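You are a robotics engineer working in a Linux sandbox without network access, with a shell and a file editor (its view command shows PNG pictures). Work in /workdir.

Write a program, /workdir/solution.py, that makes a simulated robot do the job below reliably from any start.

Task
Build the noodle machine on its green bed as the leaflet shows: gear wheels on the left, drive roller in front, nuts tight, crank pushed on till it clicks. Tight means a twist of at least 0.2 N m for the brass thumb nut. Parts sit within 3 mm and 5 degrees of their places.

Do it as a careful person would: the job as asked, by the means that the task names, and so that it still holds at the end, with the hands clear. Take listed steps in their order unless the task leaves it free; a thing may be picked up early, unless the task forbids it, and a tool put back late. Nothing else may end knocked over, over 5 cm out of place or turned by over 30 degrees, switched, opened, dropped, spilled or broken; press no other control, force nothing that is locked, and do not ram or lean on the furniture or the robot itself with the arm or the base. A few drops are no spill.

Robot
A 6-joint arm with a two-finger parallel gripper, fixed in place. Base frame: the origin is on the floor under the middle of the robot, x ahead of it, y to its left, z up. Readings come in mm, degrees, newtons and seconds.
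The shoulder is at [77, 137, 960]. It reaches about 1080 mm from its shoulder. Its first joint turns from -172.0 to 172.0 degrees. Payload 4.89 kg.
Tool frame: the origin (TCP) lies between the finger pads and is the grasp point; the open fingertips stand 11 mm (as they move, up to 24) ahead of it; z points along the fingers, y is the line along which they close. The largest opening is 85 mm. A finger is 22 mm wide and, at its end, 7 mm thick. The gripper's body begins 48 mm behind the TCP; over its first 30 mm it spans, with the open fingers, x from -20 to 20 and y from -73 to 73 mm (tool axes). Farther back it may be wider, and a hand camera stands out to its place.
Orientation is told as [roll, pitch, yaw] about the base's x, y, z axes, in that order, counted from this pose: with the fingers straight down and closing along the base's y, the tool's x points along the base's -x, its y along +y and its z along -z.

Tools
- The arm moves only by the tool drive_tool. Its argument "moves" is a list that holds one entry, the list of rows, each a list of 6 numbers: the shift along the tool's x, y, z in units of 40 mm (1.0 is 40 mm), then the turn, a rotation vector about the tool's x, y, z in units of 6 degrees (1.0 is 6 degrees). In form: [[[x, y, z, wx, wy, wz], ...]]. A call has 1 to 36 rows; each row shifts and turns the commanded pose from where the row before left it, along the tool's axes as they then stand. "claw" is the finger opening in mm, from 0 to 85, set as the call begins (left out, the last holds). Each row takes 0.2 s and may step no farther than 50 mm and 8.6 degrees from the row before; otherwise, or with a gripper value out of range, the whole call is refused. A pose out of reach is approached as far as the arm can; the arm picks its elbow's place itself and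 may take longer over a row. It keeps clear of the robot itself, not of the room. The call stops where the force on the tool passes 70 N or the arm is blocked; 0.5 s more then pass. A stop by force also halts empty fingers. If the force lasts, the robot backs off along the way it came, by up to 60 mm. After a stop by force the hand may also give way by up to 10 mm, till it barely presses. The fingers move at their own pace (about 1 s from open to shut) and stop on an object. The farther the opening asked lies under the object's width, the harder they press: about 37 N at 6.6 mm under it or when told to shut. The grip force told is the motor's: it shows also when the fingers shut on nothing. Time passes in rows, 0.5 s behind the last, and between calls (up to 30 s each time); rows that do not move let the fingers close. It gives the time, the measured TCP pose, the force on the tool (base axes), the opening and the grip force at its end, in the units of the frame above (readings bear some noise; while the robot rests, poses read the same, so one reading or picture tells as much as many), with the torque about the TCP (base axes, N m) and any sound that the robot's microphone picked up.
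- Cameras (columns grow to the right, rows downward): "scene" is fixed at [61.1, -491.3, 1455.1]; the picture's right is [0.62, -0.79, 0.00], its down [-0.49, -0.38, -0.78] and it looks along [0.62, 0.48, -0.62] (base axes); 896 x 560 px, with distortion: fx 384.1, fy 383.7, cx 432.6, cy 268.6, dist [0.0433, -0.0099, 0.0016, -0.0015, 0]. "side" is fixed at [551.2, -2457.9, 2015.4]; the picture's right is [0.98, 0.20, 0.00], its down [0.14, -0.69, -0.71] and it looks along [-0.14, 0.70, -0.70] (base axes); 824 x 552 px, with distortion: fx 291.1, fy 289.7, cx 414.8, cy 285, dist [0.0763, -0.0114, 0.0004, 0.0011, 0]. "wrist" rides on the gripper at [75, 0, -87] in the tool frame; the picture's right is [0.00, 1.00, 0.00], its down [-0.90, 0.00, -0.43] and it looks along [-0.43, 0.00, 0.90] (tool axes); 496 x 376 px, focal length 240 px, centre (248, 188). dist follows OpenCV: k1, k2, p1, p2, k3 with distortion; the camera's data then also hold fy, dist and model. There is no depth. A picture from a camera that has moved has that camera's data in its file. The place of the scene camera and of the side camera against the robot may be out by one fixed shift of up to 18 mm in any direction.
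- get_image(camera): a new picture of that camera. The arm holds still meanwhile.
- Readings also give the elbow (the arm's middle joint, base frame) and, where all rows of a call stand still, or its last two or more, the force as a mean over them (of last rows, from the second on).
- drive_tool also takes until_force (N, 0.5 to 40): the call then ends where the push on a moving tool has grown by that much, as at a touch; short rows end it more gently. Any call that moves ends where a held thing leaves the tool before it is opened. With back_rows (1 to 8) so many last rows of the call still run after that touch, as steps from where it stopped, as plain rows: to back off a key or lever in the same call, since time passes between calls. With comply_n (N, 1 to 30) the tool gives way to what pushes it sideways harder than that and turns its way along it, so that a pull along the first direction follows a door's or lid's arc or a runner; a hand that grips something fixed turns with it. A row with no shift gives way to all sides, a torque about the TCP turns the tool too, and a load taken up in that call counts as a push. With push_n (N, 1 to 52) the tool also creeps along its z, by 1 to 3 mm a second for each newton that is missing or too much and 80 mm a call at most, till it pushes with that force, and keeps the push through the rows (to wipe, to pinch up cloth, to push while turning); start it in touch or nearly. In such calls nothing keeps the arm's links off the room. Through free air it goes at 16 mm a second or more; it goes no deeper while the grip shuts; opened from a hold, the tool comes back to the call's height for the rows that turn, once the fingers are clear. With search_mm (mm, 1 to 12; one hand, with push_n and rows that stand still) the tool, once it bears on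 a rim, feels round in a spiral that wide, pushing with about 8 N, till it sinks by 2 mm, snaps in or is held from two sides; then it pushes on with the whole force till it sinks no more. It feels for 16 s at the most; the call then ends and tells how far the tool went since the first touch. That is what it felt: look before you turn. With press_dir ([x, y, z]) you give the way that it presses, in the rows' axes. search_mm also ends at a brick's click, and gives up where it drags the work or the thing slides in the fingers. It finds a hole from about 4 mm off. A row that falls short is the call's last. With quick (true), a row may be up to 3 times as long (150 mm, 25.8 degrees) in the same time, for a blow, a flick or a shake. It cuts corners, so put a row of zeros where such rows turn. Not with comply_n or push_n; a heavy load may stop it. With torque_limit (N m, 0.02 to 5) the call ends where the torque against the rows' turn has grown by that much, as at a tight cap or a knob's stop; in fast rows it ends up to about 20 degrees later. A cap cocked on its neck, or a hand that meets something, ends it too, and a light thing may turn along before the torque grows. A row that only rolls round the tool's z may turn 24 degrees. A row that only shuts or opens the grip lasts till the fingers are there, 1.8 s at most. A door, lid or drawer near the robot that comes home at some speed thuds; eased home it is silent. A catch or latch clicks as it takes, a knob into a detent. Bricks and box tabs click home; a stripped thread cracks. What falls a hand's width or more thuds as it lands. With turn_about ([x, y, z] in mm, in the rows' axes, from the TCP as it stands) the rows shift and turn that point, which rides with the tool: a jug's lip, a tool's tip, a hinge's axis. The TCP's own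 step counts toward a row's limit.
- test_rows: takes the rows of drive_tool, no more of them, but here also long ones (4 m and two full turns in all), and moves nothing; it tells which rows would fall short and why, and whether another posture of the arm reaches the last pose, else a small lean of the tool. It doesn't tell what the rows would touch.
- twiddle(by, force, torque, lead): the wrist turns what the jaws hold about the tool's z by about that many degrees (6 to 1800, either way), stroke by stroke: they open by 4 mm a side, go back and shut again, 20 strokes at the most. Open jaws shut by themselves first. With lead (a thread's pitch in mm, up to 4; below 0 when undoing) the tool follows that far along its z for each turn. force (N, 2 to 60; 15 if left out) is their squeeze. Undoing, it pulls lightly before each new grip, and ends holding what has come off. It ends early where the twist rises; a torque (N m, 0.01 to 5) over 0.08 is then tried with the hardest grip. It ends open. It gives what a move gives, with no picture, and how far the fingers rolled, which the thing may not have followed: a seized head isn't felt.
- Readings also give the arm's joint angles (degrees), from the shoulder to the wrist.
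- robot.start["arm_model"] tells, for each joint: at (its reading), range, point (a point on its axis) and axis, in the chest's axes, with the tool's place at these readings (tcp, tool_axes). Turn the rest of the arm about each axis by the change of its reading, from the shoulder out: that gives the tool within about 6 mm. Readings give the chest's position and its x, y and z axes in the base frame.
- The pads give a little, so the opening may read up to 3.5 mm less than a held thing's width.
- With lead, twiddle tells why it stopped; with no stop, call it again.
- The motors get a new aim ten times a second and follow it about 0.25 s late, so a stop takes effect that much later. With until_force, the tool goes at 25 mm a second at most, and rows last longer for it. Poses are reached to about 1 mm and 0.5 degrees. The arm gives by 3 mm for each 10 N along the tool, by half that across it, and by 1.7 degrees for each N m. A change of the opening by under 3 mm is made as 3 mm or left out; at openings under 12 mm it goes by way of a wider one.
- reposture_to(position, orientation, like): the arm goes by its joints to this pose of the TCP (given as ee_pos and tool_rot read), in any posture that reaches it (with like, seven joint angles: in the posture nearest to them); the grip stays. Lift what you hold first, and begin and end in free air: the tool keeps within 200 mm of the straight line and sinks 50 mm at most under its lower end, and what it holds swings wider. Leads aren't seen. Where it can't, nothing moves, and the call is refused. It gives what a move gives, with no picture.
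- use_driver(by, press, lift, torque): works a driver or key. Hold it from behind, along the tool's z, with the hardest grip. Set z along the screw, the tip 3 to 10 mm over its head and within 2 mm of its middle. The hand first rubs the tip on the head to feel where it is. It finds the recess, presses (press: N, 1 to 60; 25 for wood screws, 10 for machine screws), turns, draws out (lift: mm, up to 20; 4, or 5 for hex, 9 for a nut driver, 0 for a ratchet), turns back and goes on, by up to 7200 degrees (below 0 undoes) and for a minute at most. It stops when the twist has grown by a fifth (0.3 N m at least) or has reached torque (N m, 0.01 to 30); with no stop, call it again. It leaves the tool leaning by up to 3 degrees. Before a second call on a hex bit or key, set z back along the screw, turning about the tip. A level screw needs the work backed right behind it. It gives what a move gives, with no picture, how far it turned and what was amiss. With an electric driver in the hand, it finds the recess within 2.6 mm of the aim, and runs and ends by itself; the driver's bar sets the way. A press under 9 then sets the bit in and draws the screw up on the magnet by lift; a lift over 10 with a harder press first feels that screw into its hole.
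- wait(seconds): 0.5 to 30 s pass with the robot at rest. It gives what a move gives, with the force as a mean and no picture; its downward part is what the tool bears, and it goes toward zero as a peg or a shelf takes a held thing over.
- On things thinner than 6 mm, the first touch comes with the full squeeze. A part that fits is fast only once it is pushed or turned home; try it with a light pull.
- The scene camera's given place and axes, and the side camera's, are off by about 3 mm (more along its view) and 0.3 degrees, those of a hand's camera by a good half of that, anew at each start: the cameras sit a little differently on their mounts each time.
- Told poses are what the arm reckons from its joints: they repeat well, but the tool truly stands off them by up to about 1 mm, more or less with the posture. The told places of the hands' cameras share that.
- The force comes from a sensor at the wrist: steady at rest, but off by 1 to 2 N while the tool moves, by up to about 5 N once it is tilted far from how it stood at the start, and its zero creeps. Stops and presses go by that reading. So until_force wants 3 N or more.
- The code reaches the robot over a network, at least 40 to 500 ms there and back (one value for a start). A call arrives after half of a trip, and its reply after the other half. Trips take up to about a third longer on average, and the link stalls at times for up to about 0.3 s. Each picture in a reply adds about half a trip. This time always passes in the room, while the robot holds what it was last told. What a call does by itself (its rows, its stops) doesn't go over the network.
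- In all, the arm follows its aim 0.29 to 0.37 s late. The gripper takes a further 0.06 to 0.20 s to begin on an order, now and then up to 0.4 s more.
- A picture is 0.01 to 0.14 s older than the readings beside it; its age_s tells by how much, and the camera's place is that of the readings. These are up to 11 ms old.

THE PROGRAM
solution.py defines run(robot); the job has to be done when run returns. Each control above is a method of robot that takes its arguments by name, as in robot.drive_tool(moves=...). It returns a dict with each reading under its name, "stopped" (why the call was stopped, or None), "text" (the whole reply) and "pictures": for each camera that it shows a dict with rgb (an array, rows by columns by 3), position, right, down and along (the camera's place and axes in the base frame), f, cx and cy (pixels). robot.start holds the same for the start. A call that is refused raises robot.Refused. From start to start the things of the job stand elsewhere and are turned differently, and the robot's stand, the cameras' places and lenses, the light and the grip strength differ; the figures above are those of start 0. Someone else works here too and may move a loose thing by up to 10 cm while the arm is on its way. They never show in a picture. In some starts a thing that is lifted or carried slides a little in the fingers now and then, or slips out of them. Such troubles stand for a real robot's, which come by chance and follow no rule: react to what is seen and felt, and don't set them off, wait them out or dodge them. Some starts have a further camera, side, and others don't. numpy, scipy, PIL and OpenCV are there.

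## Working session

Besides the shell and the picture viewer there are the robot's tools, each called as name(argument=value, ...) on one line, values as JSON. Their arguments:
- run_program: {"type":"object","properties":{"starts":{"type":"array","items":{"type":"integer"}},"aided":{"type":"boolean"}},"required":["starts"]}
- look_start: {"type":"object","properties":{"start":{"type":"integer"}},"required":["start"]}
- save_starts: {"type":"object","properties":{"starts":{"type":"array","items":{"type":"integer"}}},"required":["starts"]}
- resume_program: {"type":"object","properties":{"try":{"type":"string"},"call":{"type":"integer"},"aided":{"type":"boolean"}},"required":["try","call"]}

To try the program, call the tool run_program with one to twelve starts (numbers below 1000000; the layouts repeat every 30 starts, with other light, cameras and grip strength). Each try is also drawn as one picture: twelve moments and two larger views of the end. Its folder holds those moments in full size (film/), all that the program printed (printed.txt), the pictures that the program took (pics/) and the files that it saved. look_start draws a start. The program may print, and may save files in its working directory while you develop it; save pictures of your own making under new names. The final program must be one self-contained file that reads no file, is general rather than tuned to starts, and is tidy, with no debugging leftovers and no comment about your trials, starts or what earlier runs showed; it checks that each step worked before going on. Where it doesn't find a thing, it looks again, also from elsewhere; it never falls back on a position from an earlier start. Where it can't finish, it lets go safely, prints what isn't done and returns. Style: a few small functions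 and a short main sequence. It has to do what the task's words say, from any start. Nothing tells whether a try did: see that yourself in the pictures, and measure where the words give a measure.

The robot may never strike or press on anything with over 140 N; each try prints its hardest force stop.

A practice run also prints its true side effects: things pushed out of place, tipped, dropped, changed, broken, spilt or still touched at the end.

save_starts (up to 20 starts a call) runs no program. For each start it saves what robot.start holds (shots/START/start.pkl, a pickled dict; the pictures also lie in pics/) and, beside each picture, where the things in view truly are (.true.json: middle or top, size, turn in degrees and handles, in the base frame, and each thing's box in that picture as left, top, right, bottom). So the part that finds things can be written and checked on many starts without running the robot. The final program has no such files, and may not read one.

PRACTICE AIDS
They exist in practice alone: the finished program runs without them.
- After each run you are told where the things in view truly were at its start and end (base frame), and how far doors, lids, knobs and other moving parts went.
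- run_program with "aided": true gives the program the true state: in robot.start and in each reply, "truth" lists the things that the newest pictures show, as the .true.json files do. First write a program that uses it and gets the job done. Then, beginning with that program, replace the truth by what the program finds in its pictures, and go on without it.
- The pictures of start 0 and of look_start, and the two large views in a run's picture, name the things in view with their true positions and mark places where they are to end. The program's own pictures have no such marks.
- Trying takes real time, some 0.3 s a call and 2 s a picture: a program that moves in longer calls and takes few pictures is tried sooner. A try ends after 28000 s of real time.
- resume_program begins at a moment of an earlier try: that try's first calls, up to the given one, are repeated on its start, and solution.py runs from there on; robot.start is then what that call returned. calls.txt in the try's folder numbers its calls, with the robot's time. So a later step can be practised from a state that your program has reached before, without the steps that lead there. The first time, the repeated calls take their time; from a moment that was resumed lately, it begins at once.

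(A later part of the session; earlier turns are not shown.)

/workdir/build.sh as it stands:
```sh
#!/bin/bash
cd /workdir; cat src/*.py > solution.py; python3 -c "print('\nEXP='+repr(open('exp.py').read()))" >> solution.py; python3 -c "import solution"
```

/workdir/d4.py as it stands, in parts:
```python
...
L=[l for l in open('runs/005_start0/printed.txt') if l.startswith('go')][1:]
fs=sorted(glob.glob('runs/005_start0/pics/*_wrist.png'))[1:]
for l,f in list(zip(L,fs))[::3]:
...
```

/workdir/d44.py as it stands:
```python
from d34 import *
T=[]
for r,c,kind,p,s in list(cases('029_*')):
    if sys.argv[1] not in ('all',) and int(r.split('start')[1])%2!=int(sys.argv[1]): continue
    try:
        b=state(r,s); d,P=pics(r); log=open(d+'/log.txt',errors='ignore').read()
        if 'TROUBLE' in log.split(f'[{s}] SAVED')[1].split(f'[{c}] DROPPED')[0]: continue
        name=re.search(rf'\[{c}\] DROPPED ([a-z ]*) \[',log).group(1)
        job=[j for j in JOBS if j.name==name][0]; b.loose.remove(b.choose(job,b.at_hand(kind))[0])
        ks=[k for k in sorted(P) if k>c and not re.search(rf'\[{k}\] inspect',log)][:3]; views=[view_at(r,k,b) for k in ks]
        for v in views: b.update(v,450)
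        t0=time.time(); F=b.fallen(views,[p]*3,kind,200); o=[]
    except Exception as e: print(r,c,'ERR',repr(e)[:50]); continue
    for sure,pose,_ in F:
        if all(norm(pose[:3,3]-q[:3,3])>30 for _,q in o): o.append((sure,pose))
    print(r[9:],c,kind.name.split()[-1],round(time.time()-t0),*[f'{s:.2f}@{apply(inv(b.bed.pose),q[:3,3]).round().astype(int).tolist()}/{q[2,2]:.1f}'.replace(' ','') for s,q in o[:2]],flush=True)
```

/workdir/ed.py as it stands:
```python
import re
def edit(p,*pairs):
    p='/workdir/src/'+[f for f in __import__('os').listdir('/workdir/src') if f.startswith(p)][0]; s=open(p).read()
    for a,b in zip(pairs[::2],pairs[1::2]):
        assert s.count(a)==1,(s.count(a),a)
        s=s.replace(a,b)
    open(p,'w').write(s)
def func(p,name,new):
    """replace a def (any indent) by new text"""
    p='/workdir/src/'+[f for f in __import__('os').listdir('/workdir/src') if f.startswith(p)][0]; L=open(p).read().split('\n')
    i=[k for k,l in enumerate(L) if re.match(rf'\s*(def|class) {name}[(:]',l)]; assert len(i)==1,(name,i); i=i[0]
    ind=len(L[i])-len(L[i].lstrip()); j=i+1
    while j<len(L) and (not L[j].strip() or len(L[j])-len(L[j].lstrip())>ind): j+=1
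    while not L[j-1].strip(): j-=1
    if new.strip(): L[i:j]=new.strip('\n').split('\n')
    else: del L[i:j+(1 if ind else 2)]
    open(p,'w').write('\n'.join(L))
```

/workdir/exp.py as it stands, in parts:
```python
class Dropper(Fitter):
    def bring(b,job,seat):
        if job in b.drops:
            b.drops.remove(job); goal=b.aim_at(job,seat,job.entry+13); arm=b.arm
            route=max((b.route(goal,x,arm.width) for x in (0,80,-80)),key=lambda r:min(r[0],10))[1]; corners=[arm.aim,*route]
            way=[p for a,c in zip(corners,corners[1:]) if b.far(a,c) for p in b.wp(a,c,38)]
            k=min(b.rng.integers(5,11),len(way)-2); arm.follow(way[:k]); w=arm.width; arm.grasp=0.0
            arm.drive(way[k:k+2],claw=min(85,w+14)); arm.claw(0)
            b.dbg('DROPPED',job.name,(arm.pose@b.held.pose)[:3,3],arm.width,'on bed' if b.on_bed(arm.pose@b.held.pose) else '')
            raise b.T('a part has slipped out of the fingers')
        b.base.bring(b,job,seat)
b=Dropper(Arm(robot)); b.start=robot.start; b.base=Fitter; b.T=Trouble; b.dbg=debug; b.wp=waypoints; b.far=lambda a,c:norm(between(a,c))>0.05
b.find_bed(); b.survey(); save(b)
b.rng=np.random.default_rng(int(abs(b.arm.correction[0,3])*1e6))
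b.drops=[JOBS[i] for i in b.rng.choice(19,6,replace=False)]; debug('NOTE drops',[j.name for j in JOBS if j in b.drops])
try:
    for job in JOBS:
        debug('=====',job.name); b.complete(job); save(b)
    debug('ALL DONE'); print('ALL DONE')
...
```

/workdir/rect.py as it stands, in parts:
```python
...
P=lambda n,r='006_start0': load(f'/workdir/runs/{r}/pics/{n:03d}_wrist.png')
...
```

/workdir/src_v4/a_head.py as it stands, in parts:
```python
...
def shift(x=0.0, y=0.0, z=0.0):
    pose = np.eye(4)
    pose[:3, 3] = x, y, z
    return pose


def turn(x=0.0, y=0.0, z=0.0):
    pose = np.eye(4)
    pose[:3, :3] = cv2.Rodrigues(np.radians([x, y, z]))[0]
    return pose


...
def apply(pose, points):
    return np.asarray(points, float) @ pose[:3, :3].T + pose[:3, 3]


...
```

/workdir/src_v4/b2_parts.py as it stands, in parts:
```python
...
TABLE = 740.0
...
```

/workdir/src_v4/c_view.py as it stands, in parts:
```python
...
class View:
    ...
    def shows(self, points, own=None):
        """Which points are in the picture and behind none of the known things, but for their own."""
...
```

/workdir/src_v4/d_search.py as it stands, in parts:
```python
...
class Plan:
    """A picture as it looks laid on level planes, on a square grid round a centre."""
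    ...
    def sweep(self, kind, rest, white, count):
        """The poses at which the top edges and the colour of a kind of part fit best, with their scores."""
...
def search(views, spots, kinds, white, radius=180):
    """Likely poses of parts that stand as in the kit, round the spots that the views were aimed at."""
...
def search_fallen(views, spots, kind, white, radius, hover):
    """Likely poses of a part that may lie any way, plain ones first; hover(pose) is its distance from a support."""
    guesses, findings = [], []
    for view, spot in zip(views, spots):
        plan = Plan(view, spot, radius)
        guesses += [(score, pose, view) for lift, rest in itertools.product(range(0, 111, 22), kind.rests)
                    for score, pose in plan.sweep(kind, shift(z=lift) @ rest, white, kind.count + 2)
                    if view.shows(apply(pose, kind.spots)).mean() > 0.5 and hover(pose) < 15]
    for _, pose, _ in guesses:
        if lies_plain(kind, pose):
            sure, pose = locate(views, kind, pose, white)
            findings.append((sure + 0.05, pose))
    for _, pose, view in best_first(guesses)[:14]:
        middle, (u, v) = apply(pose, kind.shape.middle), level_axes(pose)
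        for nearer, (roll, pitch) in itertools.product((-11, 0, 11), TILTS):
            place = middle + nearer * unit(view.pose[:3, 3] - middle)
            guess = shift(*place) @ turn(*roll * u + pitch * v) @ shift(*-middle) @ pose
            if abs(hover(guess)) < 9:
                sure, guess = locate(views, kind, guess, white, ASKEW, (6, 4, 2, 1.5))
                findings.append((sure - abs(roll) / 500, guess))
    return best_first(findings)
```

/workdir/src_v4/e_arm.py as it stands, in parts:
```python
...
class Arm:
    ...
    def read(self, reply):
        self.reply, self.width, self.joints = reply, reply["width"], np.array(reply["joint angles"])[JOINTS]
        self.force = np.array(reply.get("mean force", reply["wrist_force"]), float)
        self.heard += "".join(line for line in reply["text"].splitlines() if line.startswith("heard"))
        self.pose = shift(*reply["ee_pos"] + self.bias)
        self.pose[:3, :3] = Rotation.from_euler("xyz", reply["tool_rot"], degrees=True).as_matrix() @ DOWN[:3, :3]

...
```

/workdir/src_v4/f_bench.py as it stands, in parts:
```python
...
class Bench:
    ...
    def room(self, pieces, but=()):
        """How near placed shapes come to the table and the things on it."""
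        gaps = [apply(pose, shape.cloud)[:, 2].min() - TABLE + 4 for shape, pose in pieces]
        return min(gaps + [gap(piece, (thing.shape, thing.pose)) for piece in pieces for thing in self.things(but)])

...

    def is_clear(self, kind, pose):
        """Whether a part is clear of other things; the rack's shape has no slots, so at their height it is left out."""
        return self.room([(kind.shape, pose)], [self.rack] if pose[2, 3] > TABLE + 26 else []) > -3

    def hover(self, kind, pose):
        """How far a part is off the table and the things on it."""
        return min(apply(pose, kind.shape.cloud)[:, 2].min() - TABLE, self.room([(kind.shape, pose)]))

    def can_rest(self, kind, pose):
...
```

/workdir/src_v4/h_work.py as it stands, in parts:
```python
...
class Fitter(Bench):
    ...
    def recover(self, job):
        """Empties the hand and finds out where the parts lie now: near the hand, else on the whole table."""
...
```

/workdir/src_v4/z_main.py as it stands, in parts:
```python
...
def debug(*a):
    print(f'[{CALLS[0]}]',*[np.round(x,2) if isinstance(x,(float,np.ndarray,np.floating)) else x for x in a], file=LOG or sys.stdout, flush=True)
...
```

```bash
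cd /workdir && pgrep -f d44.py; cat > /tmp/e.py <<'E'
from ed import *
edit('d_',"""        guesses += [(score, pose, view) for lift, rest in itertools.product(range(0, 111, 22), kind.rests)
                    for score, pose in plan.sweep(kind, shift(z=lift) @ rest, white, kind.count + 2)
                    if view.shows(apply(pose, kind.spots)).mean() > 0.5 and hover(pose) < 15]
""","""        guesses += [(score, pose, view) for lift, rest in itertools.product(range(0, 111, 22), kind.rests + propped)
                    for score, pose in plan.sweep(kind, shift(z=lift) @ rest, white, kind.count + 2)
                    if view.shows(apply(pose, kind.spots)).mean() > 0.5 and -8 < hover(pose) < 15]
""","""    guesses, findings = [], []
    for view, spot in zip(views, spots):
        plan = Plan(view, spot, radius)
        guesses += [(score, pose, view)""","""    guesses, findings = [], []
    propped = [kind.rests[0] @ turn(y=pitch) for pitch in (27, -27) if kind.axis == 0]
    for view, spot in zip(views, spots):
        plan = Plan(view, spot, radius)
        guesses += [(score, pose, view)""")
E
PYTHONPATH=. python3 /tmp/e.py; (OMP_NUM_THREADS=1 python3 d44.py 0 > v/new0.txt 2>&1 &) ; OMP_NUM_THREADS=1 timeout 570 python3 d44.py 1 > v/new1.txt 2>&1; while pgrep -f d44.py >/dev/null; do sleep 2; done; paste -d'\n' <(cat v/old0.txt v/old1.txt) <(cat v/new0.txt v/new1.txt | sed 's/^/   /')
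```

```text
10611
74 34 pan 10 0.97@[-5,139,-4]/1.0 0.53@[-135,262,97]/1.0
   74 34 pan 22 0.97@[-5,139,-4]/1.0 0.53@[-135,262,97]/1.0
74 80 cheek 20 0.83@[128,58,-4]/-0.0 0.66@[183,60,-4]/-0.0
   74 80 cheek 42 0.83@[128,58,-4]/-0.0 0.66@[183,60,-4]/-0.0
74 209 comb 25 0.80@[-62,-16,64]/0.1 0.73@[-175,-51,54]/0.8
   74 209 comb 47 0.80@[-62,-16,64]/0.1 0.73@[-175,-51,54]/0.8
74 316 block 25 0.93@[213,-1,-3]/-0.0 0.84@[187,-31,-5]/0.0
   74 316 block 24 0.93@[213,-1,-3]/-0.0 0.84@[187,-31,-5]/0.0
74 524 nut 14 0.54@[321,76,-10]/0.9 0.37@[145,-277,2]/-1.0
   74 524 nut 10 0.54@[321,76,-10]/0.9 0.37@[145,-277,2]/-1.0
76 50 cheek 24 0.39@[-213,-204,40]/-1.0 0.39@[-162,-204,40]/-1.0
   76 50 cheek 18 0.39@[-144,-204,40]/-1.0 0.39@[-213,-204,40]/-1.0
78 85 roller 25 0.38@[-131,-5,53]/1.0 0.25@[-162,-89,27]/1.0
   78 85 roller 34 0.40@[-131,-4,53]/1.0 0.25@[-134,-14,81]/1.0
78 213 comb 25 0.79@[-121,-11,-10]/-0.0
   78 213 comb 18 0.79@[-121,-11,-10]/-0.0
80 50 cheek 24 0.81@[-49,151,-4]/-0.0 0.60@[-59,205,-4]/-0.0
   80 50 cheek 16 0.81@[-49,151,-4]/-0.0 0.60@[-59,205,-4]/-0.0
80 174 roller 28 0.46@[-137,-3,49]/1.0 0.31@[-156,4,19]/1.0
   80 174 roller 36 0.48@[-138,-2,48]/1.0 0.25@[-136,-16,79]/1.0
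80 259 block 35 0.84@[163,83,-4]/0.0 0.70@[203,86,-4]/-0.0
   80 259 block 20 0.84@[163,83,-4]/0.0 0.70@[203,86,-4]/-0.0
80 309 roller 54 0.43@[-130,58,6]/1.0 0.25@[-3,25,108]/1.0
   80 309 roller 55 0.43@[-130,58,6]/1.0 0.25@[-3,50,122]/1.0
80 392 nut 22 0.60@[217,17,-13]/1.0
   80 392 nut 14 0.60@[217,17,-13]/1.0
73 102 roller 22 0.46@[-193,57,33]/1.0 0.33@[-217,83,20]/1.0
   73 102 roller 73 0.45@[-193,57,33]/1.0 0.28@[-219,80,30]/0.9
73 155 comb 22 0.79@[-217,-9,18]/-0.1
   73 155 comb 49 0.79@[-217,-9,18]/-0.1
73 250 roller 25 0.35@[-132,73,6]/1.0 0.28@[-205,96,66]/1.0
   73 250 roller 35 0.35@[-132,73,6]/1.0 0.24@[2,30,127]/0.9
75 83 roller 19 0.30@[-145,35,27]/1.0 0.27@[-222,63,27]/1.0
   75 83 roller 31 0.57@[-17,-22,46]/0.9 0.30@[-145,35,27]/1.0
77 81 roller 23 0.25@[-13,3,52]/1.0
   77 81 roller 32 0.51@[-10,10,38]/0.9
79 50 cheek 24 0.78@[94,-126,-5]/0.1 0.59@[116,-177,-4]/-0.0
   79 50 cheek 17 0.78@[94,-126,-5]/0.1 0.59@[116,-177,-4]/-0.0
79 209 block 27 0.48@[240,-31,-3]/-0.0
   79 209 block 23 0.48@[240,-31,-3]/-0.0
029_start79 353 ERR TypeError("'NoneType' object is not subscriptable"
   029_start79 353 ERR TypeError("'NoneType' object is not subscriptable"
79 444 roller 27 0.67@[-181,75,36]/1.0
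   79 444 roller 37 0.43@[-190,82,19]/1.0 0.37@[-169,71,40]/1.0
79 527 nut 13 0.83@[220,-1,3]/-1.0 0.31@[313,112,10]/0.1
   79 527 nut 12 0.83@[220,-1,3]/-1.0 0.31@[313,112,10]/0.1
```

```bash
cd /workdir && cat > /tmp/e.py <<'E'
from ed import *
edit('f_','''    def is_clear(self, kind, pose):
        """Whether a part is clear of other things; the rack's shape has no slots, so at their height it is left out."""
        return self.room([(kind.shape, pose)], [self.rack] if pose[2, 3] > TABLE + 26 else []) > -3

    def hover(self, kind, pose):
        """How far a part is off the table and the things on it."""
        return min(apply(pose, kind.shape.cloud)[:, 2].min() - TABLE, self.room([(kind.shape, pose)]))
''','''    def leeway(self, kind, pose):
        """How near a part comes to other things; the rack's shape has no slots, so at their height it is left out."""
        return self.room([(kind.shape, pose)], [self.rack] if pose[2, 3] > TABLE + 26 else [])

    def is_clear(self, kind, pose):
        return self.leeway(kind, pose) > -3

    def hover(self, kind, pose):
        """How far a part is off the table and the things on it; below 0 where it would be inside them."""
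        nearest = min(apply(pose, kind.shape.cloud)[:, 2].min() - TABLE, self.room([(kind.shape, pose)]))
        return nearest if nearest >= 0 else min(self.leeway(kind, pose), 0)
''')
E
PYTHONPATH=. python3 /tmp/e.py; sed -i "s/    if sys.argv\[1\] not in/    if sys.argv[2:] and kind.name.split()[-1] not in sys.argv[2:]: continue\n    if sys.argv[1] not in/" d44.py; (OMP_NUM_THREADS=1 python3 d44.py 0 roller comb > v/new0.txt 2>&1 &) ; OMP_NUM_THREADS=1 timeout 560 python3 d44.py 1 roller comb > v/new1.txt 2>&1; sleep 10; cat v/new0.txt v/new1.txt
```

```text
74 209 comb 24 0.80@[-62,-16,64]/0.1 0.73@[-175,-51,54]/0.8
78 85 roller 37 0.38@[-131,-5,53]/1.0 0.25@[-134,-14,81]/1.0
78 213 comb 22 0.79@[-121,-11,-10]/-0.0
80 174 roller 41 0.46@[-137,-3,49]/1.0 0.27@[-151,-8,23]/1.0
80 309 roller 47 0.43@[-131,58,2]/1.0 0.25@[-3,50,122]/1.0
73 102 roller 34 0.46@[-193,57,33]/1.0 0.28@[-219,80,30]/0.9
73 155 comb 23 0.79@[-217,-9,18]/-0.1
73 250 roller 39 0.35@[-132,73,6]/1.0 0.24@[2,30,127]/0.9
75 83 roller 36 0.57@[-17,-22,46]/0.9 0.30@[-145,35,27]/1.0
77 81 roller 37 0.51@[-10,10,38]/0.9
79 444 roller 34 0.67@[-181,75,36]/1.0 0.25@[-160,67,60]/0.7
```

```bash
cd /workdir && sed -e 's/b.rng.choice(19,6,replace=False)/[b.rng.choice([3,4,9,10]),b.rng.choice([13,14,15,16]),b.rng.choice([5,6,11,12,17,18])]/' exp_drop2.py > exp_drop3.py && cat > /tmp/e.py <<'E'
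s=open('/workdir/exp_drop3.py').read()
s=s.replace("class Dropper(Fitter):\n","class Dropper(Fitter):\n    def recover(b,job):\n        if b.calls[0]>b.mark+170: raise RuntimeError('too many calls')\n        b.base.recover(b,job)\n")
s=s.replace("b.base=Fitter;","b.base=Fitter; b.calls=CALLS;").replace("debug('=====',job.name);","debug('=====',job.name); b.mark=CALLS[0];")
open('/workdir/exp_drop3.py','w').write(s)
E
python3 /tmp/e.py; cp exp_drop3.py exp.py; ./build.sh; tail -8 exp.py; cat rs.py st.sh
```

```text
b.rng=np.random.default_rng(int(abs(b.arm.correction[0,3])*1e6))
b.drops=[JOBS[i] for i in [b.rng.choice([3,4,9,10]),b.rng.choice([13,14,15,16]),b.rng.choice([5,6,11,12,17,18])]]; debug('NOTE drops',[j.name for j in JOBS if j in b.drops])
try:
    for job in JOBS:
        debug('=====',job.name); b.mark=CALLS[0]; b.complete(job); save(b)
    debug('ALL DONE'); print('ALL DONE')
except Trouble as t: debug('GAVE UP',t); print('GAVE UP',job.name,t)
b.withdraw()
import sys,glob,re
for d in sorted(glob.glob(f'/workdir/runs/{sys.argv[1]}_*')):
    print('##',d[-12:]); log=open(d+'/log.txt',errors='ignore').read()
    for sec in log.split('=====')[1:]:
        if 'DROPPED' in sec or 'TROUBLE' in sec:
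            m=re.search(r'\[(\d+)\] DROPPED.*?\[(.*?)\] \S+ ?(.*)',sec)
            T=[re.sub(r'^(the|a) [a-z ]*?(is|does|has|did)',r'\2',t.split(' [')[0][len(sec.split('\n')[0]):])[:22] for t in re.findall(r'TROUBLE(.*)',sec)]
            T=[t.strip() for t in T[bool(m):]]; U=[f'{t}x{T.count(t)}' for t in dict.fromkeys(T)]
            print('  OK  ' if 'SAVED' in sec else '  FAIL',sec.split('\n')[0],m and (m.group(1),m.group(3)),'turns',sec.count('put down'),U)
#!/bin/bash
# summary of runs
for d in /workdir/runs/$1_*; do echo "## $(basename $d) jobs=$(grep -c ===== $d/log.txt) $(tail -1 $d/log.txt | cut -c1-140)"; grep -a 'TROUBLE\|searched\|pushed\|NOTE' $d/log.txt | cut -c1-170; done
```

run_program(starts=[90,91,92,93,94,95,96,97])

```text
start 90: the simulator could not run this start; take another

start 91: the simulator could not run this start; take another

start 92: the simulator could not run this start; take another

start 93: the simulator could not run this start; take another

start 94: the simulator could not run this start; take another

start 95: the simulator could not run this start; take another

start 96: the simulator could not run this start; take another

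start 97: the simulator could not run this start; take another
```

```bash
cd /workdir; ls runs | tail -12; df -h /workdir /tmp | cat; free -m; ps aux --sort=-%mem | head -6 | cut -c1-160; ls -la solution.py; python3 -c "import solution; print('imports')"
```

```text
029_start77
029_start78
029_start79
029_start80
030_start90
030_start91
030_start92
030_start93
030_start94
030_start95
030_start96
030_start97
Filesystem      Size  Used Avail Use% Mounted on
/dev/vda        252G  4.9G   77G   6% /
/dev/vda        252G  4.9G   77G   6% /
               total        used        free      shared  buff/cache   available
Mem:            3984         298        3750          13         118        3686
Swap:              0           0           0
USER       PID %CPU %MEM    VSZ   RSS TTY      STAT START   TIME COMMAND
root         1  0.2  0.3  66156 13864 ?        S<Ll Jan01   3:55 /process_api --firecracker-init --addr 0.0.0.0:2024 --max-ws-buffer-size 32768 --block-local-co
agent      451  0.0  0.1   6068  5136 ?        Ss   Jan01   0:00 bash /dev/fd/3
agent    11082  0.0  0.1   7112  4240 ?        R    00:39   0:00 ps aux --sort=-%mem
agent    11084  0.0  0.0   7696  3380 ?        S    00:39   0:00 cut -c1-160
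-rw-r--r-- 1 agent agent 87713 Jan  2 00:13 solution.py
imports
```

```bash
cd /workdir && ls -la runs/030_start90 runs/030_start97 | head -30; tail -n 3 runs/030_*/log.txt 2>/dev/null | cut -c1-160 | head -40
```

```text
runs/030_start90:
total 10148
drwxr-xr-x  4 agent agent   4096 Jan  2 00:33 .
drwxr-xr-x 90 agent agent   4096 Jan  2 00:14 ..
drwxr-xr-x  2 agent agent  12288 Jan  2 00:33 .link
-rw-r--r--  1 agent agent  12813 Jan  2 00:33 log.txt
drwxr-xr-x  2 agent agent   4096 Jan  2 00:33 pics
-rw-r--r--  1 agent agent      0 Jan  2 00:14 printed.txt
-rw-r--r--  1 agent agent  67327 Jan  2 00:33 replies.txt
-rw-r--r--  1 agent agent 144477 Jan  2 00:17 s026_001.jpg
-rw-r--r--  1 agent agent 136786 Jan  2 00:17 s033_002.jpg
-rw-r--r--  1 agent agent 150164 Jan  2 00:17 s039_003.jpg
-rw-r--r--  1 agent agent 137750 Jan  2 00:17 s039_004.jpg
-rw-r--r--  1 agent agent 161265 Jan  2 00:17 s041_005.jpg
-rw-r--r--  1 agent agent 136458 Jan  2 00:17 s046_006.jpg
-rw-r--r--  1 agent agent 155696 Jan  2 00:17 s048_007.jpg
-rw-r--r--  1 agent agent 161329 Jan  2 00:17 s048_008.jpg
-rw-r--r--  1 agent agent 160100 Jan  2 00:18 s054_009.jpg
-rw-r--r--  1 agent agent 146922 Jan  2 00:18 s054_010.jpg
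-rw-r--r--  1 agent agent 163591 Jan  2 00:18 s056_011.jpg
-rw-r--r--  1 agent agent 150852 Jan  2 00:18 s056_012.jpg
-rw-r--r--  1 agent agent 161907 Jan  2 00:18 s058_013.jpg
-rw-r--r--  1 agent agent 134649 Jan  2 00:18 s063_014.jpg
-rw-r--r--  1 agent agent 146405 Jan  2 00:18 s065_015.jpg
-rw-r--r--  1 agent agent 154814 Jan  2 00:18 s065_016.jpg
-rw-r--r--  1 agent agent 154229 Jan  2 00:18 s073_017.jpg
-rw-r--r--  1 agent agent 138797 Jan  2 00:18 s073_018.jpg
-rw-r--r--  1 agent agent 169499 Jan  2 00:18 s075_019.jpg
-rw-r--r--  1 agent agent 151211 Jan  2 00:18 s080_020.jpg
-rw-r--r--  1 agent agent 140071 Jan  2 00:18 s082_021.jpg
==> runs/030_start90/log.txt <==
[208]   see long drive roller 0.68 [ 0.05 -0.04 -0.03  0.  ]
[208]   see short smooth roller 0.72 [ 0.03  0.02 -0.   -0.03]
[208] closer noodle comb 0.74 [712.7  -13.43 742.91] [0. 1. 0.]

==> runs/030_start91/log.txt <==
[304] closer brass thumb nut 0.59 [546.86 -16.84 752.35] [-0.  1.  0.]
[310] found brass thumb nut 0.38 [560.63 -14.96 753.61] -76.27 [ 0.01  0.94 -0.34]
[310] closer brass thumb nut 0.42 [517.49 352.09 781.26] [ 0.01  0.96 -0.29]

==> runs/030_start92/log.txt <==
[281]   see brass thumb nut 0.9 [-0.17 -0.01 -0.01  0.  ]
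[281]   see brass thumb nut 0.88 [-0.29 -0.06  0.   -0.  ]
[281] closer top bar 0.89 [ 428.75 -143.86  751.26] [-0.  0.  1.]

==> runs/030_start93/log.txt <==
[240]   see short smooth roller 0.74 [ 0.1   0.   -0.03 -0.02]
[240] closer bearing block 0.32 [ 937.27 -221.37  859.43] [-0.96  0.03  0.29]
[246] closer bearing block 0.32 [877.53  67.79 804.32] [-0.13  0.93 -0.34]

==> runs/030_start94/log.txt <==
[310]   see brass thumb nut 0.83 [ 0.16 -0.15 -0.01  0.  ]
[310]   see brass thumb nut 0.76 [-0.65 -0.09 -0.01  0.  ]
[310]   see top bar 0.79 [ 0.08 -0.34 -0.31  0.  ]

==> runs/030_start95/log.txt <==
[294] inspect back left thumb nut 0.8 1.78 [-2.06 -0.35 12.92  0.02  0.03 -0.  ]
[296] machine 0.68 [ 0.32 -0.31 -0.2  -0.    0.   -0.05]
[296] inspect back left thumb nut 0.8 0.28 [ 0.3  -0.41  8.59 -0.26 -1.09  0.  ]

==> runs/030_start96/log.txt <==
[288] choose 0.0 0.0 25 [-0.    0.   25.96] [ 0.  0. -1.]
[291] gripped 24.1 [-0.48  0.25  1.25] [-0.07 -0.11 -0.38  0.1  -0.2  -0.1 ]
[293] hold 0.88 [ 0.84  0.07  0.48  0.23 -0.17  0.  ] 24.1 [-0.27 -0.16 -0.62]

==> runs/030_start97/log.txt <==
[330] lowered 0.98 [-0.68 -0.88  2.11] False
[334] machine 0.64 [-0.31  0.22 -0.52  0.   -0.   -0.04]
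[334] inspect back left thumb nut 0.9 0.22 [-0.54 -0.07  8.37  0.14 -0.52  0.  ]
```

```bash
cd /workdir && python3 rs.py 030; grep -l Traceback runs/030_*/log.txt; for s in 91 93; do echo "# $s"; tac runs/030_start$s/log.txt | sed '/=====/q' | tac | grep -av ' see \|rack 0\|machine' | cut -c1-150 | head -32; done
```

```text
## /030_start90
  OK    back noodle comb ('113', '') turns 0 []
  FAIL  front noodle comb None turns 0 ['there is no free gripx6']
## /030_start91
  OK    back short smooth roller ('183', 'on bed') turns 0 []
  FAIL  back left thumb nut ('298', '') turns 0 []
## /030_start92
  OK    back short smooth roller ('179', '') turns 0 []
  OK    left top bar None turns 1 ['the arm was stopped:x1']
  FAIL  right top bar None turns 0 ['the fingers did not cx1']
## /030_start93
  OK    back grooved roller ('87', '') turns 0 []
  FAIL  right bearing block None turns 0 ['a part has slipped oux1', 'a bearing block is nox1']
## /030_start94
  OK    front long drive roller ('211', '') turns 0 []
  OK    left top bar ('248', '') turns 0 []
## /030_start95
  OK    front long drive roller ('193', '') turns 0 []
  OK    left top bar ('232', 'on bed') turns 0 []
## /030_start96
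  OK    front long drive roller ('196', '') turns 0 []
## /030_start97
  OK    front grooved roller ('97', 'on bed') turns 0 []
  FAIL  back left thumb nut ('280', '') turns 0 []
# 91
[288] ===== back left thumb nut
[288] choose 0.0 0.0 25 [-0.    0.   25.96] [ 0.  0. -1.]
[290] choose 0.0 0.0 25 [-0.    0.   25.96] [ 0.  0. -1.]
[293] gripped 25.9 [-0.76  0.37  0.57] [-0.22  0.3  -0.28 -0.2   0.   -0.3 ]
[295] hold 0.78 [-0.57  0.04  0.71  0.05  0.26  0.  ] 25.9 [-0.91 -0.32 -0.86]
[298] DROPPED back left thumb nut [529.59 187.03 889.93] 0.0 
[298] TROUBLE back left thumb nut a part has slipped out of the fingers [529.37 186.92 916.87] 0.0
[304] closer brass thumb nut 0.59 [546.86 -16.84 752.35] [-0.  1.  0.]
[310] found brass thumb nut 0.38 [560.63 -14.96 753.61] -76.27 [ 0.01  0.94 -0.34]
[310] closer brass thumb nut 0.42 [517.49 352.09 781.26] [ 0.01  0.96 -0.29]
# 93
[177] ===== right bearing block
[177] choose 2.0 2.0 20 [16.13  0.   40.89] [-0.26  0.   -0.97]
[179] choose 2.0 2.0 20 [11.85  0.   38.52] [-0.5   0.   -0.87]
[182] gripped 20.0 [-0.5   0.41 -1.28] [-0.14 -0.86  0.03 -0.15  0.3   0.26]
[184] hold 0.73 [ 0.69  0.01 -0.9   0.31 -0.1  -0.31] 20.0 [-0.36  0.07 -4.5 ]
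[185] TROUBLE right bearing block a part has slipped out of the fingers [637.03 -59.87 932.6 ] 0.0
[187] inspect right bearing block 0.11 0.25 [-0.75  0.03 -0.13 -0.14 -0.17 -0.63]
[189] inspect right bearing block 0.12 0.9 [-0.36 -1.37  2.32 -1.14 -0.62 -0.09]
[196] closer bearing block 0.43 [446.02 114.96 749.99] [-0.  1. -0.]
[202] closer bearing block 0.3 [795.61 -27.69 842.47] [-0.92 -0.38  0.04]
[222] closer bearing block 0.41 [ 670.79 -501.89  815.74] [-0.94 -0.03 -0.33]
[228] found bearing block 0.38 [ 703.07 -468.54  820.36] -45.0 [-0.99 -0.15 -0.01]
[228] closer bearing block 0.33 [899.4  -26.3  759.98] [ 0. -0. -1.]
[234] found bearing block 0.34 [885.98 -38.78 780.06] 49.11 [ 0.  0. -1.]
[234] found bearing block 0.33 [903.54 -18.53 780.03] 49.02 [-0.  0. -1.]
[234] TROUBLE right bearing block a bearing block is not to be found [899.83 -24.4  889.08] 85.3
[240] closer bearing block 0.32 [ 937.27 -221.37  859.43] [-0.96  0.03  0.29]
[246] closer bearing block 0.32 [877.53  67.79 804.32] [-0.13  0.93 -0.34]
```

```bash
cd /workdir && echo "# 90"; sed -n '/===== back noodle/,$p' runs/030_start90/log.txt | grep -av ' see \|machine\|rack 0' | cut -c1-140 | head -34; echo "# 92"; sed -n '/===== left top bar/,$p' runs/030_start92/log.txt | grep -av ' see \|machine\|rack 0' | cut -c1-170 | head -30; ls runs/030_start93/pics | tr '\n' ' ' | sed 's/_wrist//g; s/\.png//g; s/[0-9]*\.json//g' | cut -c1-600; cat m.py
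```

```text
# 90
[103] ===== back noodle comb
[103] choose 4.17 0.0 6 [ 0.   -0.   24.49] [-0.  0. -1.]
[105] choose 4.17 0.0 6 [ 0.   -0.   24.49] [-0.  0. -1.]
[108] gripped 6.0 [ 0.54 -0.16  0.17] [-0.16  0.1  -0.11  0.1   0.1  -0.12]
[110] hold 0.75 [ 0.38  0.17 -0.46  0.68 -0.24  0.13] 6.0 [ 0.31 -0.26 -0.19]
[113] DROPPED back noodle comb [700.7   -7.26 908.74] 0.0 
[113] TROUBLE back noodle comb a part has slipped out of the fingers [701.04  -6.87 932.87] 0.0
[119] closer noodle comb 0.77 [712.48 -13.3  743.12] [-0.  1.  0.]
[125] found noodle comb 0.72 [710.38 -16.42 742.35] -35.32 [0. 1. 0.]
[125] choose 4.17 0.0 6 [ 0.   -0.   24.49] [-0.  0. -1.]
[127] choose 4.17 0.0 6 [ 0.   -0.   24.49] [-0.  0. -1.]
[130] gripped 6.0 [ 0.45 -0.27  0.01] [-0.14  0.3  -0.56 -0.1  -0.3  -0.13]
[132] hold 0.82 [-0.16  0.12  0.2   0.37  0.85  0.14] 6.0 [ 0.4   0.22 -0.22]
[134] hold 0.87 [-0.48  0.16  0.52  0.87  0.97  0.01] 6.0 [0.95 0.14 0.68]
[137] fall 13.5 [-0.42  0.59 -0.68  0.33 -0.18 -0.04]
[138] lowered 0.01 [0.62 0.43 0.23] False
[142] inspect back noodle comb 0.97 0.23 [ 0.19 -0.58 -0.3  -0.32  0.02 -0.17]
[142] SAVED
[142] ===== front noodle comb
[142] turn over noodle comb [710.21 -16.43 742.36] [0. 1. 0.] None
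[142] TROUBLE front noodle comb there is no free grip on the noodle comb [ 684.3  -160.44  928.52] 85.2
[148] closer noodle comb 0.76 [712.43 -13.25 743.08] [0. 1. 0.]
[154] found noodle comb 0.73 [710.24 -16.38 742.91] -35.44 [0. 1. 0.]
[154] turn over noodle comb [710.24 -16.38 742.91] [0. 1. 0.] None
[154] TROUBLE front noodle comb there is no free grip on the noodle comb [711.28 -14.6  887.32] 85.2
[160] closer noodle comb 0.76 [712.56 -13.24 743.07] [0. 1. 0.]
[166] found noodle comb 0.72 [710.32 -16.46 742.69] -35.49 [0. 1. 0.]
[166] turn over noodle comb [710.32 -16.46 742.69] [0. 1. 0.] None
[166] TROUBLE front noodle comb there is no free grip on the noodle comb [711.12 -14.1  887.37] 85.2
[172] closer noodle comb 0.74 [712.64 -13.26 743.08] [0. 1. 0.]
[178] found noodle comb 0.72 [710.36 -16.33 742.56] -35.28 [0. 1. 0.]
[178] turn over noodle comb [710.36 -16.33 742.56] [0. 1. 0.] None
[178] TROUBLE front noodle comb there is no free grip on the noodle comb [710.88 -16.02 887.67] 85.2
[184] closer noodle comb 0.77 [712.41 -13.12 743.09] [-0.  1.  0.]
# 92
[227] ===== left top bar
[227] choose 2.83 0.0 20 [ 0.  -0.  26.7] [-0.  0. -1.]
[229] choose 2.83 0.0 20 [ 0.  -0.  26.7] [-0.  0. -1.]
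[232] gripped 19.9 [-0.54 -0.17  1.99] [ 0.19 -0.08 -0.78  0.3  -0.3  -0.04]
[233] TROUBLE left top bar the arm was stopped: stopped in row 5: the force on the tool passed its limit at 70 N (the readings are from after the stop); the commanded pos
[236] hold 0.09 [-0.65  0.21 -0.66 -0.61  1.22 -0.69] 19.2 [-0.3  -0.77  2.28]
[238] put down [413.54 -90.7  740.  ] [0. 0. 1.] [ 0.01 -0.01  3.18 -0.1   0.    0.  ]
[246] closer top bar 0.97 [ 477.21 -229.56  751.8 ] [-0.  0.  1.]
[252] found top bar 0.93 [ 477.01 -229.39  739.84] 136.37 [-0.  0.  1.]
[252] choose 2.83 0.0 20 [ 0.  -0.  26.7] [-0.  0. -1.]
[254] choose 2.83 0.0 20 [ 0.  -0.  26.7] [-0.  0. -1.]
[257] gripped 19.9 [-1.02 -0.28  2.04] [ 0.08  0.35  0.96 -0.4   0.1  -0.04]
[259] hold 0.89 [ 0.91  0.1  -0.13  0.29 -0.13 -0.03] 19.9 [-1.06 -0.69  0.  ]
[261] hold 0.82 [ 0.02 -0.01  0.01 -0.   -0.28 -0.02] 19.9 [-1.21 -1.24  0.73]
[263] fall 9.5 [-0.03  0.42  0.56 -0.1   0.01  0.24]
[264] lowered -0.36 [-0.93 -1.13  0.95] False
[268] inspect left top bar 0.95 0.55 [-1.25 -0.46 -0.97 -0.06  0.85  0.17]
[268] SAVED
[268] ===== right top bar
[268] choose 2.78 0.0 20 [ 0.  -0.  26.7] [-0.  0. -1.]
[270] choose 2.78 0.0 20 [ 0.  -0.  26.7] [-0.  0. -1.]
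[273] gripped 0.0 [ 0.02 -0.32  1.18] [-0.77  0.66  0.01  0.1  -0.3   0.11]
[275] TROUBLE right top bar the fingers did not close on the top bar [ 477.3  -229.24  806.34] 30.0
[281] closer top bar 0.89 [ 428.75 -143.86  751.26] [-0.  0.  1.]
000_scene 000_scene 000_side 000_side  000  002  005  007  010  012  015  017  020  022  025  027  030  033  039  042  051  053  060  063  076  078  084  087  097  100  105  111  114  116  119  121  123  126  131  133  140  142  148  150  160  162  168  170  176  179  184  186  193  195  200  202  209  211  216  220  222  225  227  230  233  235  237  240  242  244  247  249  251  253  255  257  259  262  264  266  268  271  273  275  277  280  282  284  287 
import sys,glob,cv2,numpy as np
# m.py run cols scale patterns...
run,cols,scale=sys.argv[1],int(sys.argv[2]),float(sys.argv[3]); t=[]
for p in sys.argv[4:]:
    crop=None
    if '@' in p: p,c=p.split('@'); crop=list(map(int,c.split(',')))
    for f in sorted(glob.glob(f'/workdir/runs/{run}*/{p}')):
        i=cv2.imread(f)
        if 'wrist' in f: i=cv2.resize((255*(i[::-1,::-1]/255.)**0.75).astype(np.uint8),None,fx=2,fy=2,interpolation=cv2.INTER_CUBIC)
        if crop: i=i[crop[1]:crop[3],crop[0]:crop[2]]
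        i=cv2.resize(i,None,fx=scale,fy=scale,interpolation=cv2.INTER_AREA if scale<1 else cv2.INTER_CUBIC)
        cv2.putText(i,f.split('/')[-1],(5,18),0,0.55,(0,255,255),1); t.append(i)
H=max(i.shape[0] for i in t);W=max(i.shape[1] for i in t)
t=[np.pad(i,((0,H-i.shape[0]),(0,W-i.shape[1]),(0,0))) for i in t]
while len(t)%cols: t.append(t[0]*0)
cv2.imwrite('/workdir/v/a.png',np.vstack([np.hstack(t[k:k+cols]) for k in range(0,len(t),cols)]))
```

```bash
cd /workdir && grep -a '^\[\(230\|231\|232\|233\|234\)\]' runs/030_start92/replies.txt | cut -c1-760; ls runs/030_start92/pics | grep png | tr '\n' ' ' | sed 's/_wrist.png//g' | grep -o '2[2-8][0-9]' | tr '\n' ' '; ls runs/030_start92 | grep 's2[23]'; ls runs/030_start90 | grep 's1[12]'
```

```text
[230] drive_tool {'claw': 30} 7 t: 619.0 | ee_pos: [477.2, -228.8, 800.4] | tool_rot: [-0.3, -0.3, -43.7] | wrist_force: [-0.8, -0.4, 1.7] | mean force: [-0.63, -0.59, 1.57] | torque: [0.03, -0.11, 0.03] | width: 30.4 | gripper_force: 0.1 | joint angles: [-45.0, 18.1, 0.0, 127.2, 145.6, 90.3, -1.3] | elbow: [157.9, -87.9, 1364.0] | joints allow a turn about the tool's z of: [170.0, -170.0] | chest position: [0.1, -0.0, 959.9] | chest axes: [[1.0, 0.0, 0.0], [0.0, 1.0, 0.0], [0.0, 0.0, 1.0]]
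[231] drive_tool {'until_force': 6} 10 t: 622.0 | ee_pos: [476.8, -228.4, 766.1] | tool_rot: [-0.3, -0.3, -43.7] | wrist_force: [-0.4, -0.4, 1.9] | mean force: [-0.42, -0.27, 1.63] | torque: [0.02, -0.07, 0.01] | width: 30.4 | gripper_force: 0.0 | joint angles: [-44.9, 23.0, 0.0, 128.2, 151.5, 90.3, -1.2] | elbow: [183.0, -112.9, 1351.0] | joints allow a turn about the tool's z of: [170.0, -170.0] | chest position: [0.1, -0.0, 959.9] | chest axes: [[1.0, 0.0, 0.0], [0.0, 1.0, 0.0], [0.0, 0.0, 1.0]]
[232] drive_tool {'claw': 0} 1 t: 623.8 | ee_pos: [476.8, -228.4, 766.2] | tool_rot: [-0.3, -0.3, -43.7] | wrist_force: [-0.5, -0.2, 1.7] | mean force: [-0.54, -0.17, 1.99] | torque: [-0.02, -0.07, 0.01] | width: 19.9 | gripper_force: 43.1 | joint angles: [-45.0, 23.0, 0.0, 128.2, 151.5, 90.3, -1.2] | elbow: [183.0, -112.9, 1351.0] | joints allow a turn about the tool's z of: [170.0, -170.0] | chest position: [0.1, -0.0, 959.9] | chest axes: [[1.0, 0.0, 0.0], [0.0, 1.0, 0.0], [0.0, 0.0, 1.0]]
[233] drive_tool {} 5 t: 625.4 | ee_pos: [477.5, -229.2, 776.9] | tool_rot: [-0.3, -0.2, -43.7] | wrist_force: [-0.6, -0.3, 0.8] | mean force: [-54.22, 45.85, 295.73] | torque: [0.01, -0.1, 0.04] | width: 20.3 | gripper_force: 0.0 | joint angles: [-44.9, 21.5, 0.0, 127.7, 149.5, 90.3, -1.2] | elbow: [175.1, -104.9, 1354.9] | joints allow a turn about the tool's z of: [170.0, -170.0] | chest position: [0.2, -0.1, 959.9] | chest axes: [[1.0, 0.0, -0.0001], [0.0, 1.0, 0.0001], [0.0001, -0.0001, 1.0]] | stops so far: 1, the hardest at 70 N | stopped in row 5: the force on the tool passed its limit at 70 N (the readings are from after the stop); the commanded pose is now the measured one
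[234] drive_tool {} 36 t: 633.8 | ee_pos: [412.9, -89.5, 796.5] | tool_rot: [0.1, 0.0, 180.0] | wrist_force: [-0.3, -0.8, 2.4] | torque: [0.09, -0.05, 0.02] | width: 19.2 | gripper_force: 0.0 | joint angles: [-35.8, 6.7, 0.0, 144.5, 151.2, 90.1, 144.3] | elbow: [104.1, -23.0, 1381.9] | joints allow a turn about the tool's z of: [30.0, -320.0] | chest position: [0.1, -0.0, 959.9] | chest axes: [[1.0, 0.0, 0.0], [0.0, 1.0, 0.0], [0.0, 0.0, 1.0]] | stops so far: 1, the hardest at 70 N
222 224 226 229 234 236 244 246 251 253 265 268 275 282 284 286 289 s227_069.jpg
s227_070.jpg
s229_071.jpg
s110_032.jpg
s119_033.jpg
s119_034.jpg
s119_035.jpg
s125_036.jpg
s127_037.jpg
```

```bash
cd /workdir && python3 m.py 030_start92 3 0.5 'pics/226_wrist.png' 'pics/229_wrist.png' 'pics/234_wrist.png' 'pics/236_wrist.png' 'pics/251_wrist.png' 'pics/253_wrist.png'; grep -aho 'mean force: \[[^]]*\]' runs/0[2-3]*/replies.txt | python3 -c "
import sys,numpy as np
F=np.array([eval(l.split(':')[1]) for l in sys.stdin]); n=np.linalg.norm(F,axis=1); print(len(n),np.sort(n)[-8:])"; grep -al 'stops so far' runs/0[2-3]*/replies.txt
```

```text
15058 [ 23.49443338  23.81156442  31.77798766  33.30134081  34.262443
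  43.1237765   47.26901311 304.13527221]
runs/021_start0/replies.txt
runs/023_start3/replies.txt
runs/030_start92/replies.txt
```

View /workdir/v/a.png

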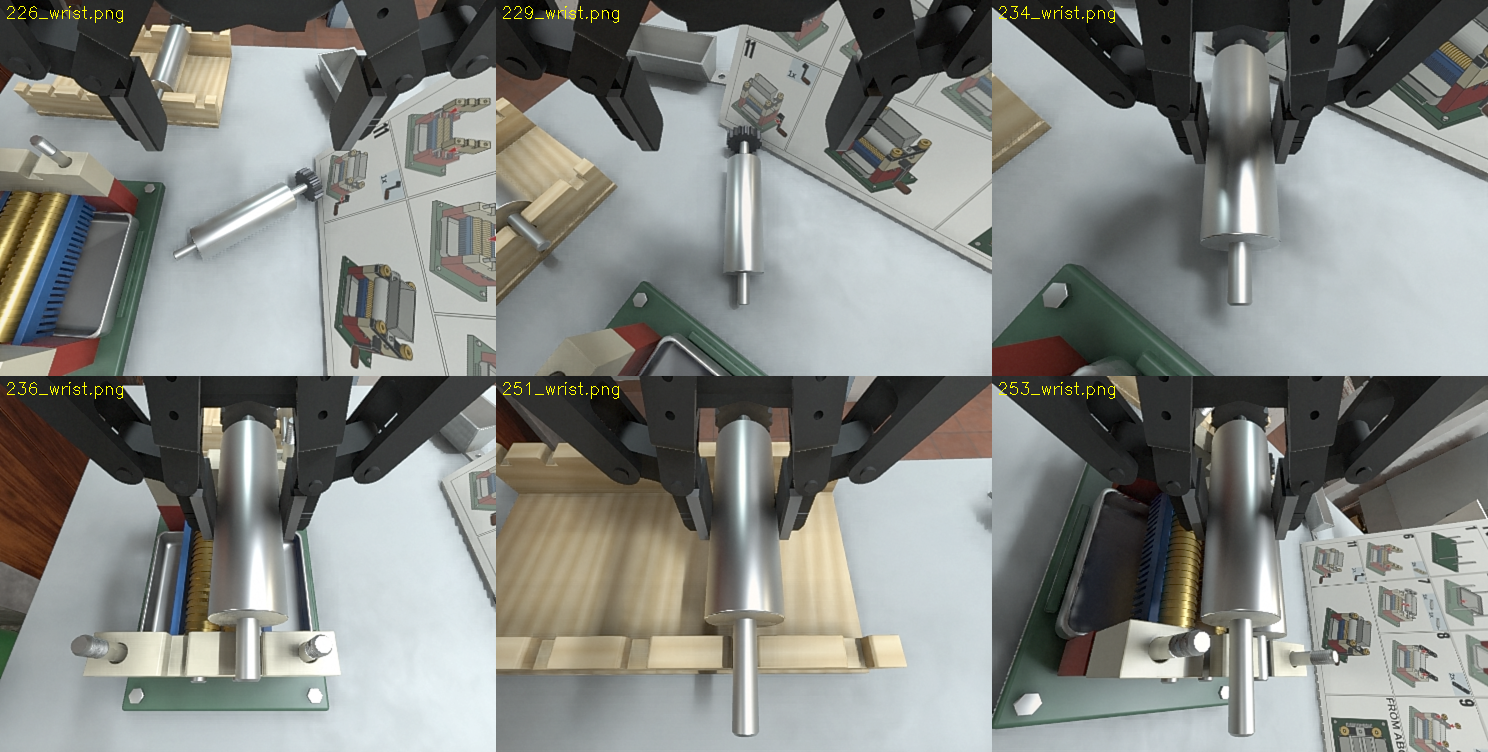

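```bash
cd /workdir && grep -n -A8 'def pics' dev.py | cut -c1-220; cat > mc.py <<'E'
import sys,glob,re,cv2,numpy as np
# mc.py run cols scale calls... : pictures by call number
d=glob.glob(f'/workdir/runs/{sys.argv[1]}*')[0]; cols,scale=int(sys.argv[2]),float(sys.argv[3])
calls=[int(c) for c in re.findall(r'^\[(\d+)\] get_image',open(d+'/replies.txt',errors='ignore').read(),re.M)]
files=sorted(glob.glob(d+'/pics/*_wrist.png'))[1:]; P=dict(zip(calls,files)); t=[]
for c in map(int,sys.argv[4:]):
    c=min(P,key=lambda k:abs(k-c)); i=cv2.imread(P[c]); i=cv2.resize((255*(i[::-1,::-1]/255.)**0.75).astype(np.uint8),None,fx=scale,fy=scale,interpolation=cv2.INTER_CUBIC if scale>=1 else cv2.INTER_AREA)
    cv2.putText(i,str(c),(5,18),0,0.6,(0,255,255),2); t.append(i)
while len(t)%cols: t.append(t[0]*0)
cv2.imwrite('/workdir/v/a.png',np.vstack([np.hstack(t[k:k+cols]) for k in range(0,len(t),cols)]))
E
python3 mc.py 030_start92 3 0.85 229 236 246 254 270 281
```

```text
25:def pics(run):
26-    d=glob.glob(f'/workdir/runs/{run}*')[0]
27-    calls=[l for l in open(d+'/replies.txt')]; fs=sorted(glob.glob(d+'/pics/*wrist.png')); fs=[f for f in fs if '/000_' not in f]
28-    out={}; w=85; k=0; n=sum('get_image' in l for l in calls); fs=fs[-n:]
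29-    for l in calls:
30-        if 'width: ' in l: w=float(l.split('width: ')[1].split()[0])
31-        if 'get_image' in l: out[int(l[1:l.index(']')])]=(fs[k],w); k+=1
32-    return d,out
33-def state(run,call):
```

View /workdir/v/a.png

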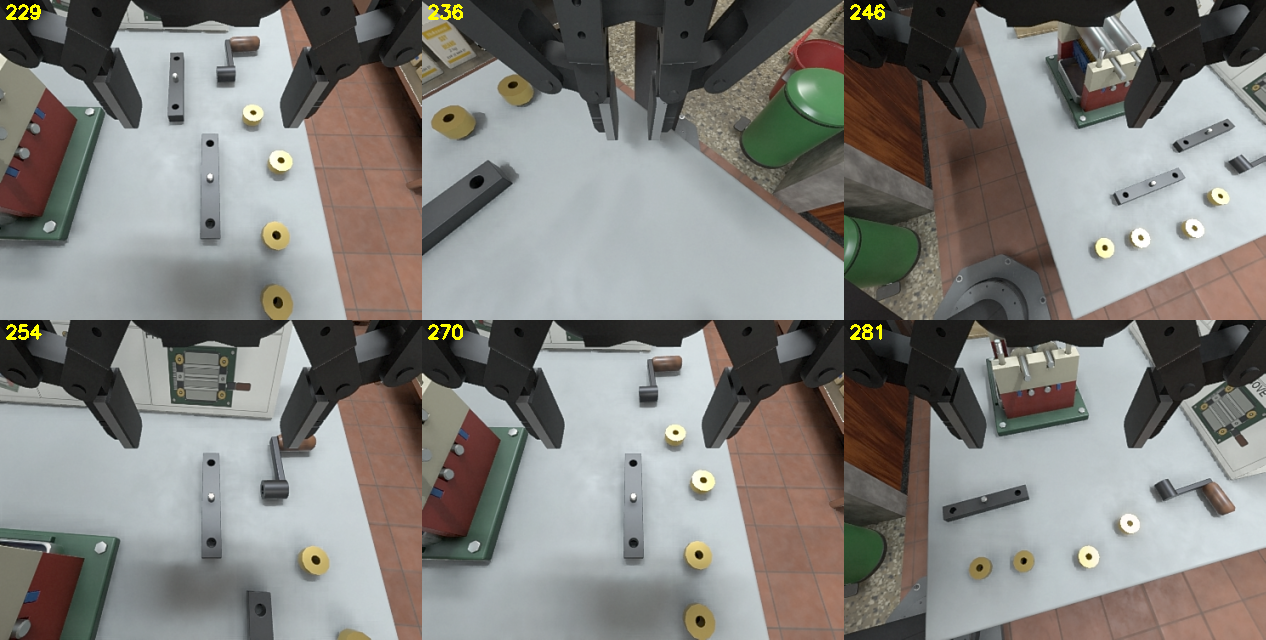

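```bash
cd /workdir && python3 mc.py 030_start93 4 0.75 192 196 198 202 && cp v/a.png v/b.png && python3 mc.py 030_start90 4 0.75 119 121 123 125 && python3 -c "
import cv2,numpy as np
cv2.imwrite('v/a.png',np.vstack([cv2.imread('v/b.png'),cv2.imread('v/a.png')]))"; grep -a '^\[18[45]\]' runs/030_start93/replies.txt | sed 's/| joint angles.*chest axes[^|]*//' | cut -c1-500; python3 - <<'E'
import glob,re
lo=[]
for f in glob.glob('/workdir/runs/02[89]*/replies.txt')+glob.glob('/workdir/runs/030*/replies.txt'):
    held=False
    for l in open(f,errors='ignore'):
        m=re.search(r'width: (\S+) \| gripper_force: (\S+)',l)
        if not m: continue
        w,g=map(float,m.groups())
        if "'claw'" in l or 'twiddle' in l[:16]: held="'claw': 0}" in l and w>1
        if held: lo.append((g,w,f[14:26],l[:6]))
print(len(lo),sorted(lo)[:6])
E
```

```text
[184] get_image {'camera': 'wrist'} 0 taken
[185] drive_tool {} 21 t: 464.6 | ee_pos: [637.6, -59.9, 932.8] | tool_rot: [-0.5, 26.0, 24.5] | wrist_force: [-0.1, -0.3, -1.7] | torque: [0.02, 0.05, 0.0] | width: 0.0 | gripper_force: 30.2 | heard: thud, thud | stopped in row 7: the held thing left the tool; the commanded pose is now the measured one
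2942 [(0.0, 19.2, '030_start92/', '[234] '), (0.0, 19.2, '030_start92/', '[235] '), (0.0, 20.3, '030_start92/', '[233] '), (0.1, 19.2, '030_start92/', '[237] '), (0.1, 19.2, '030_start92/', '[238] '), (22.4, 2.9, '028_start60/', '[383] ')]
```

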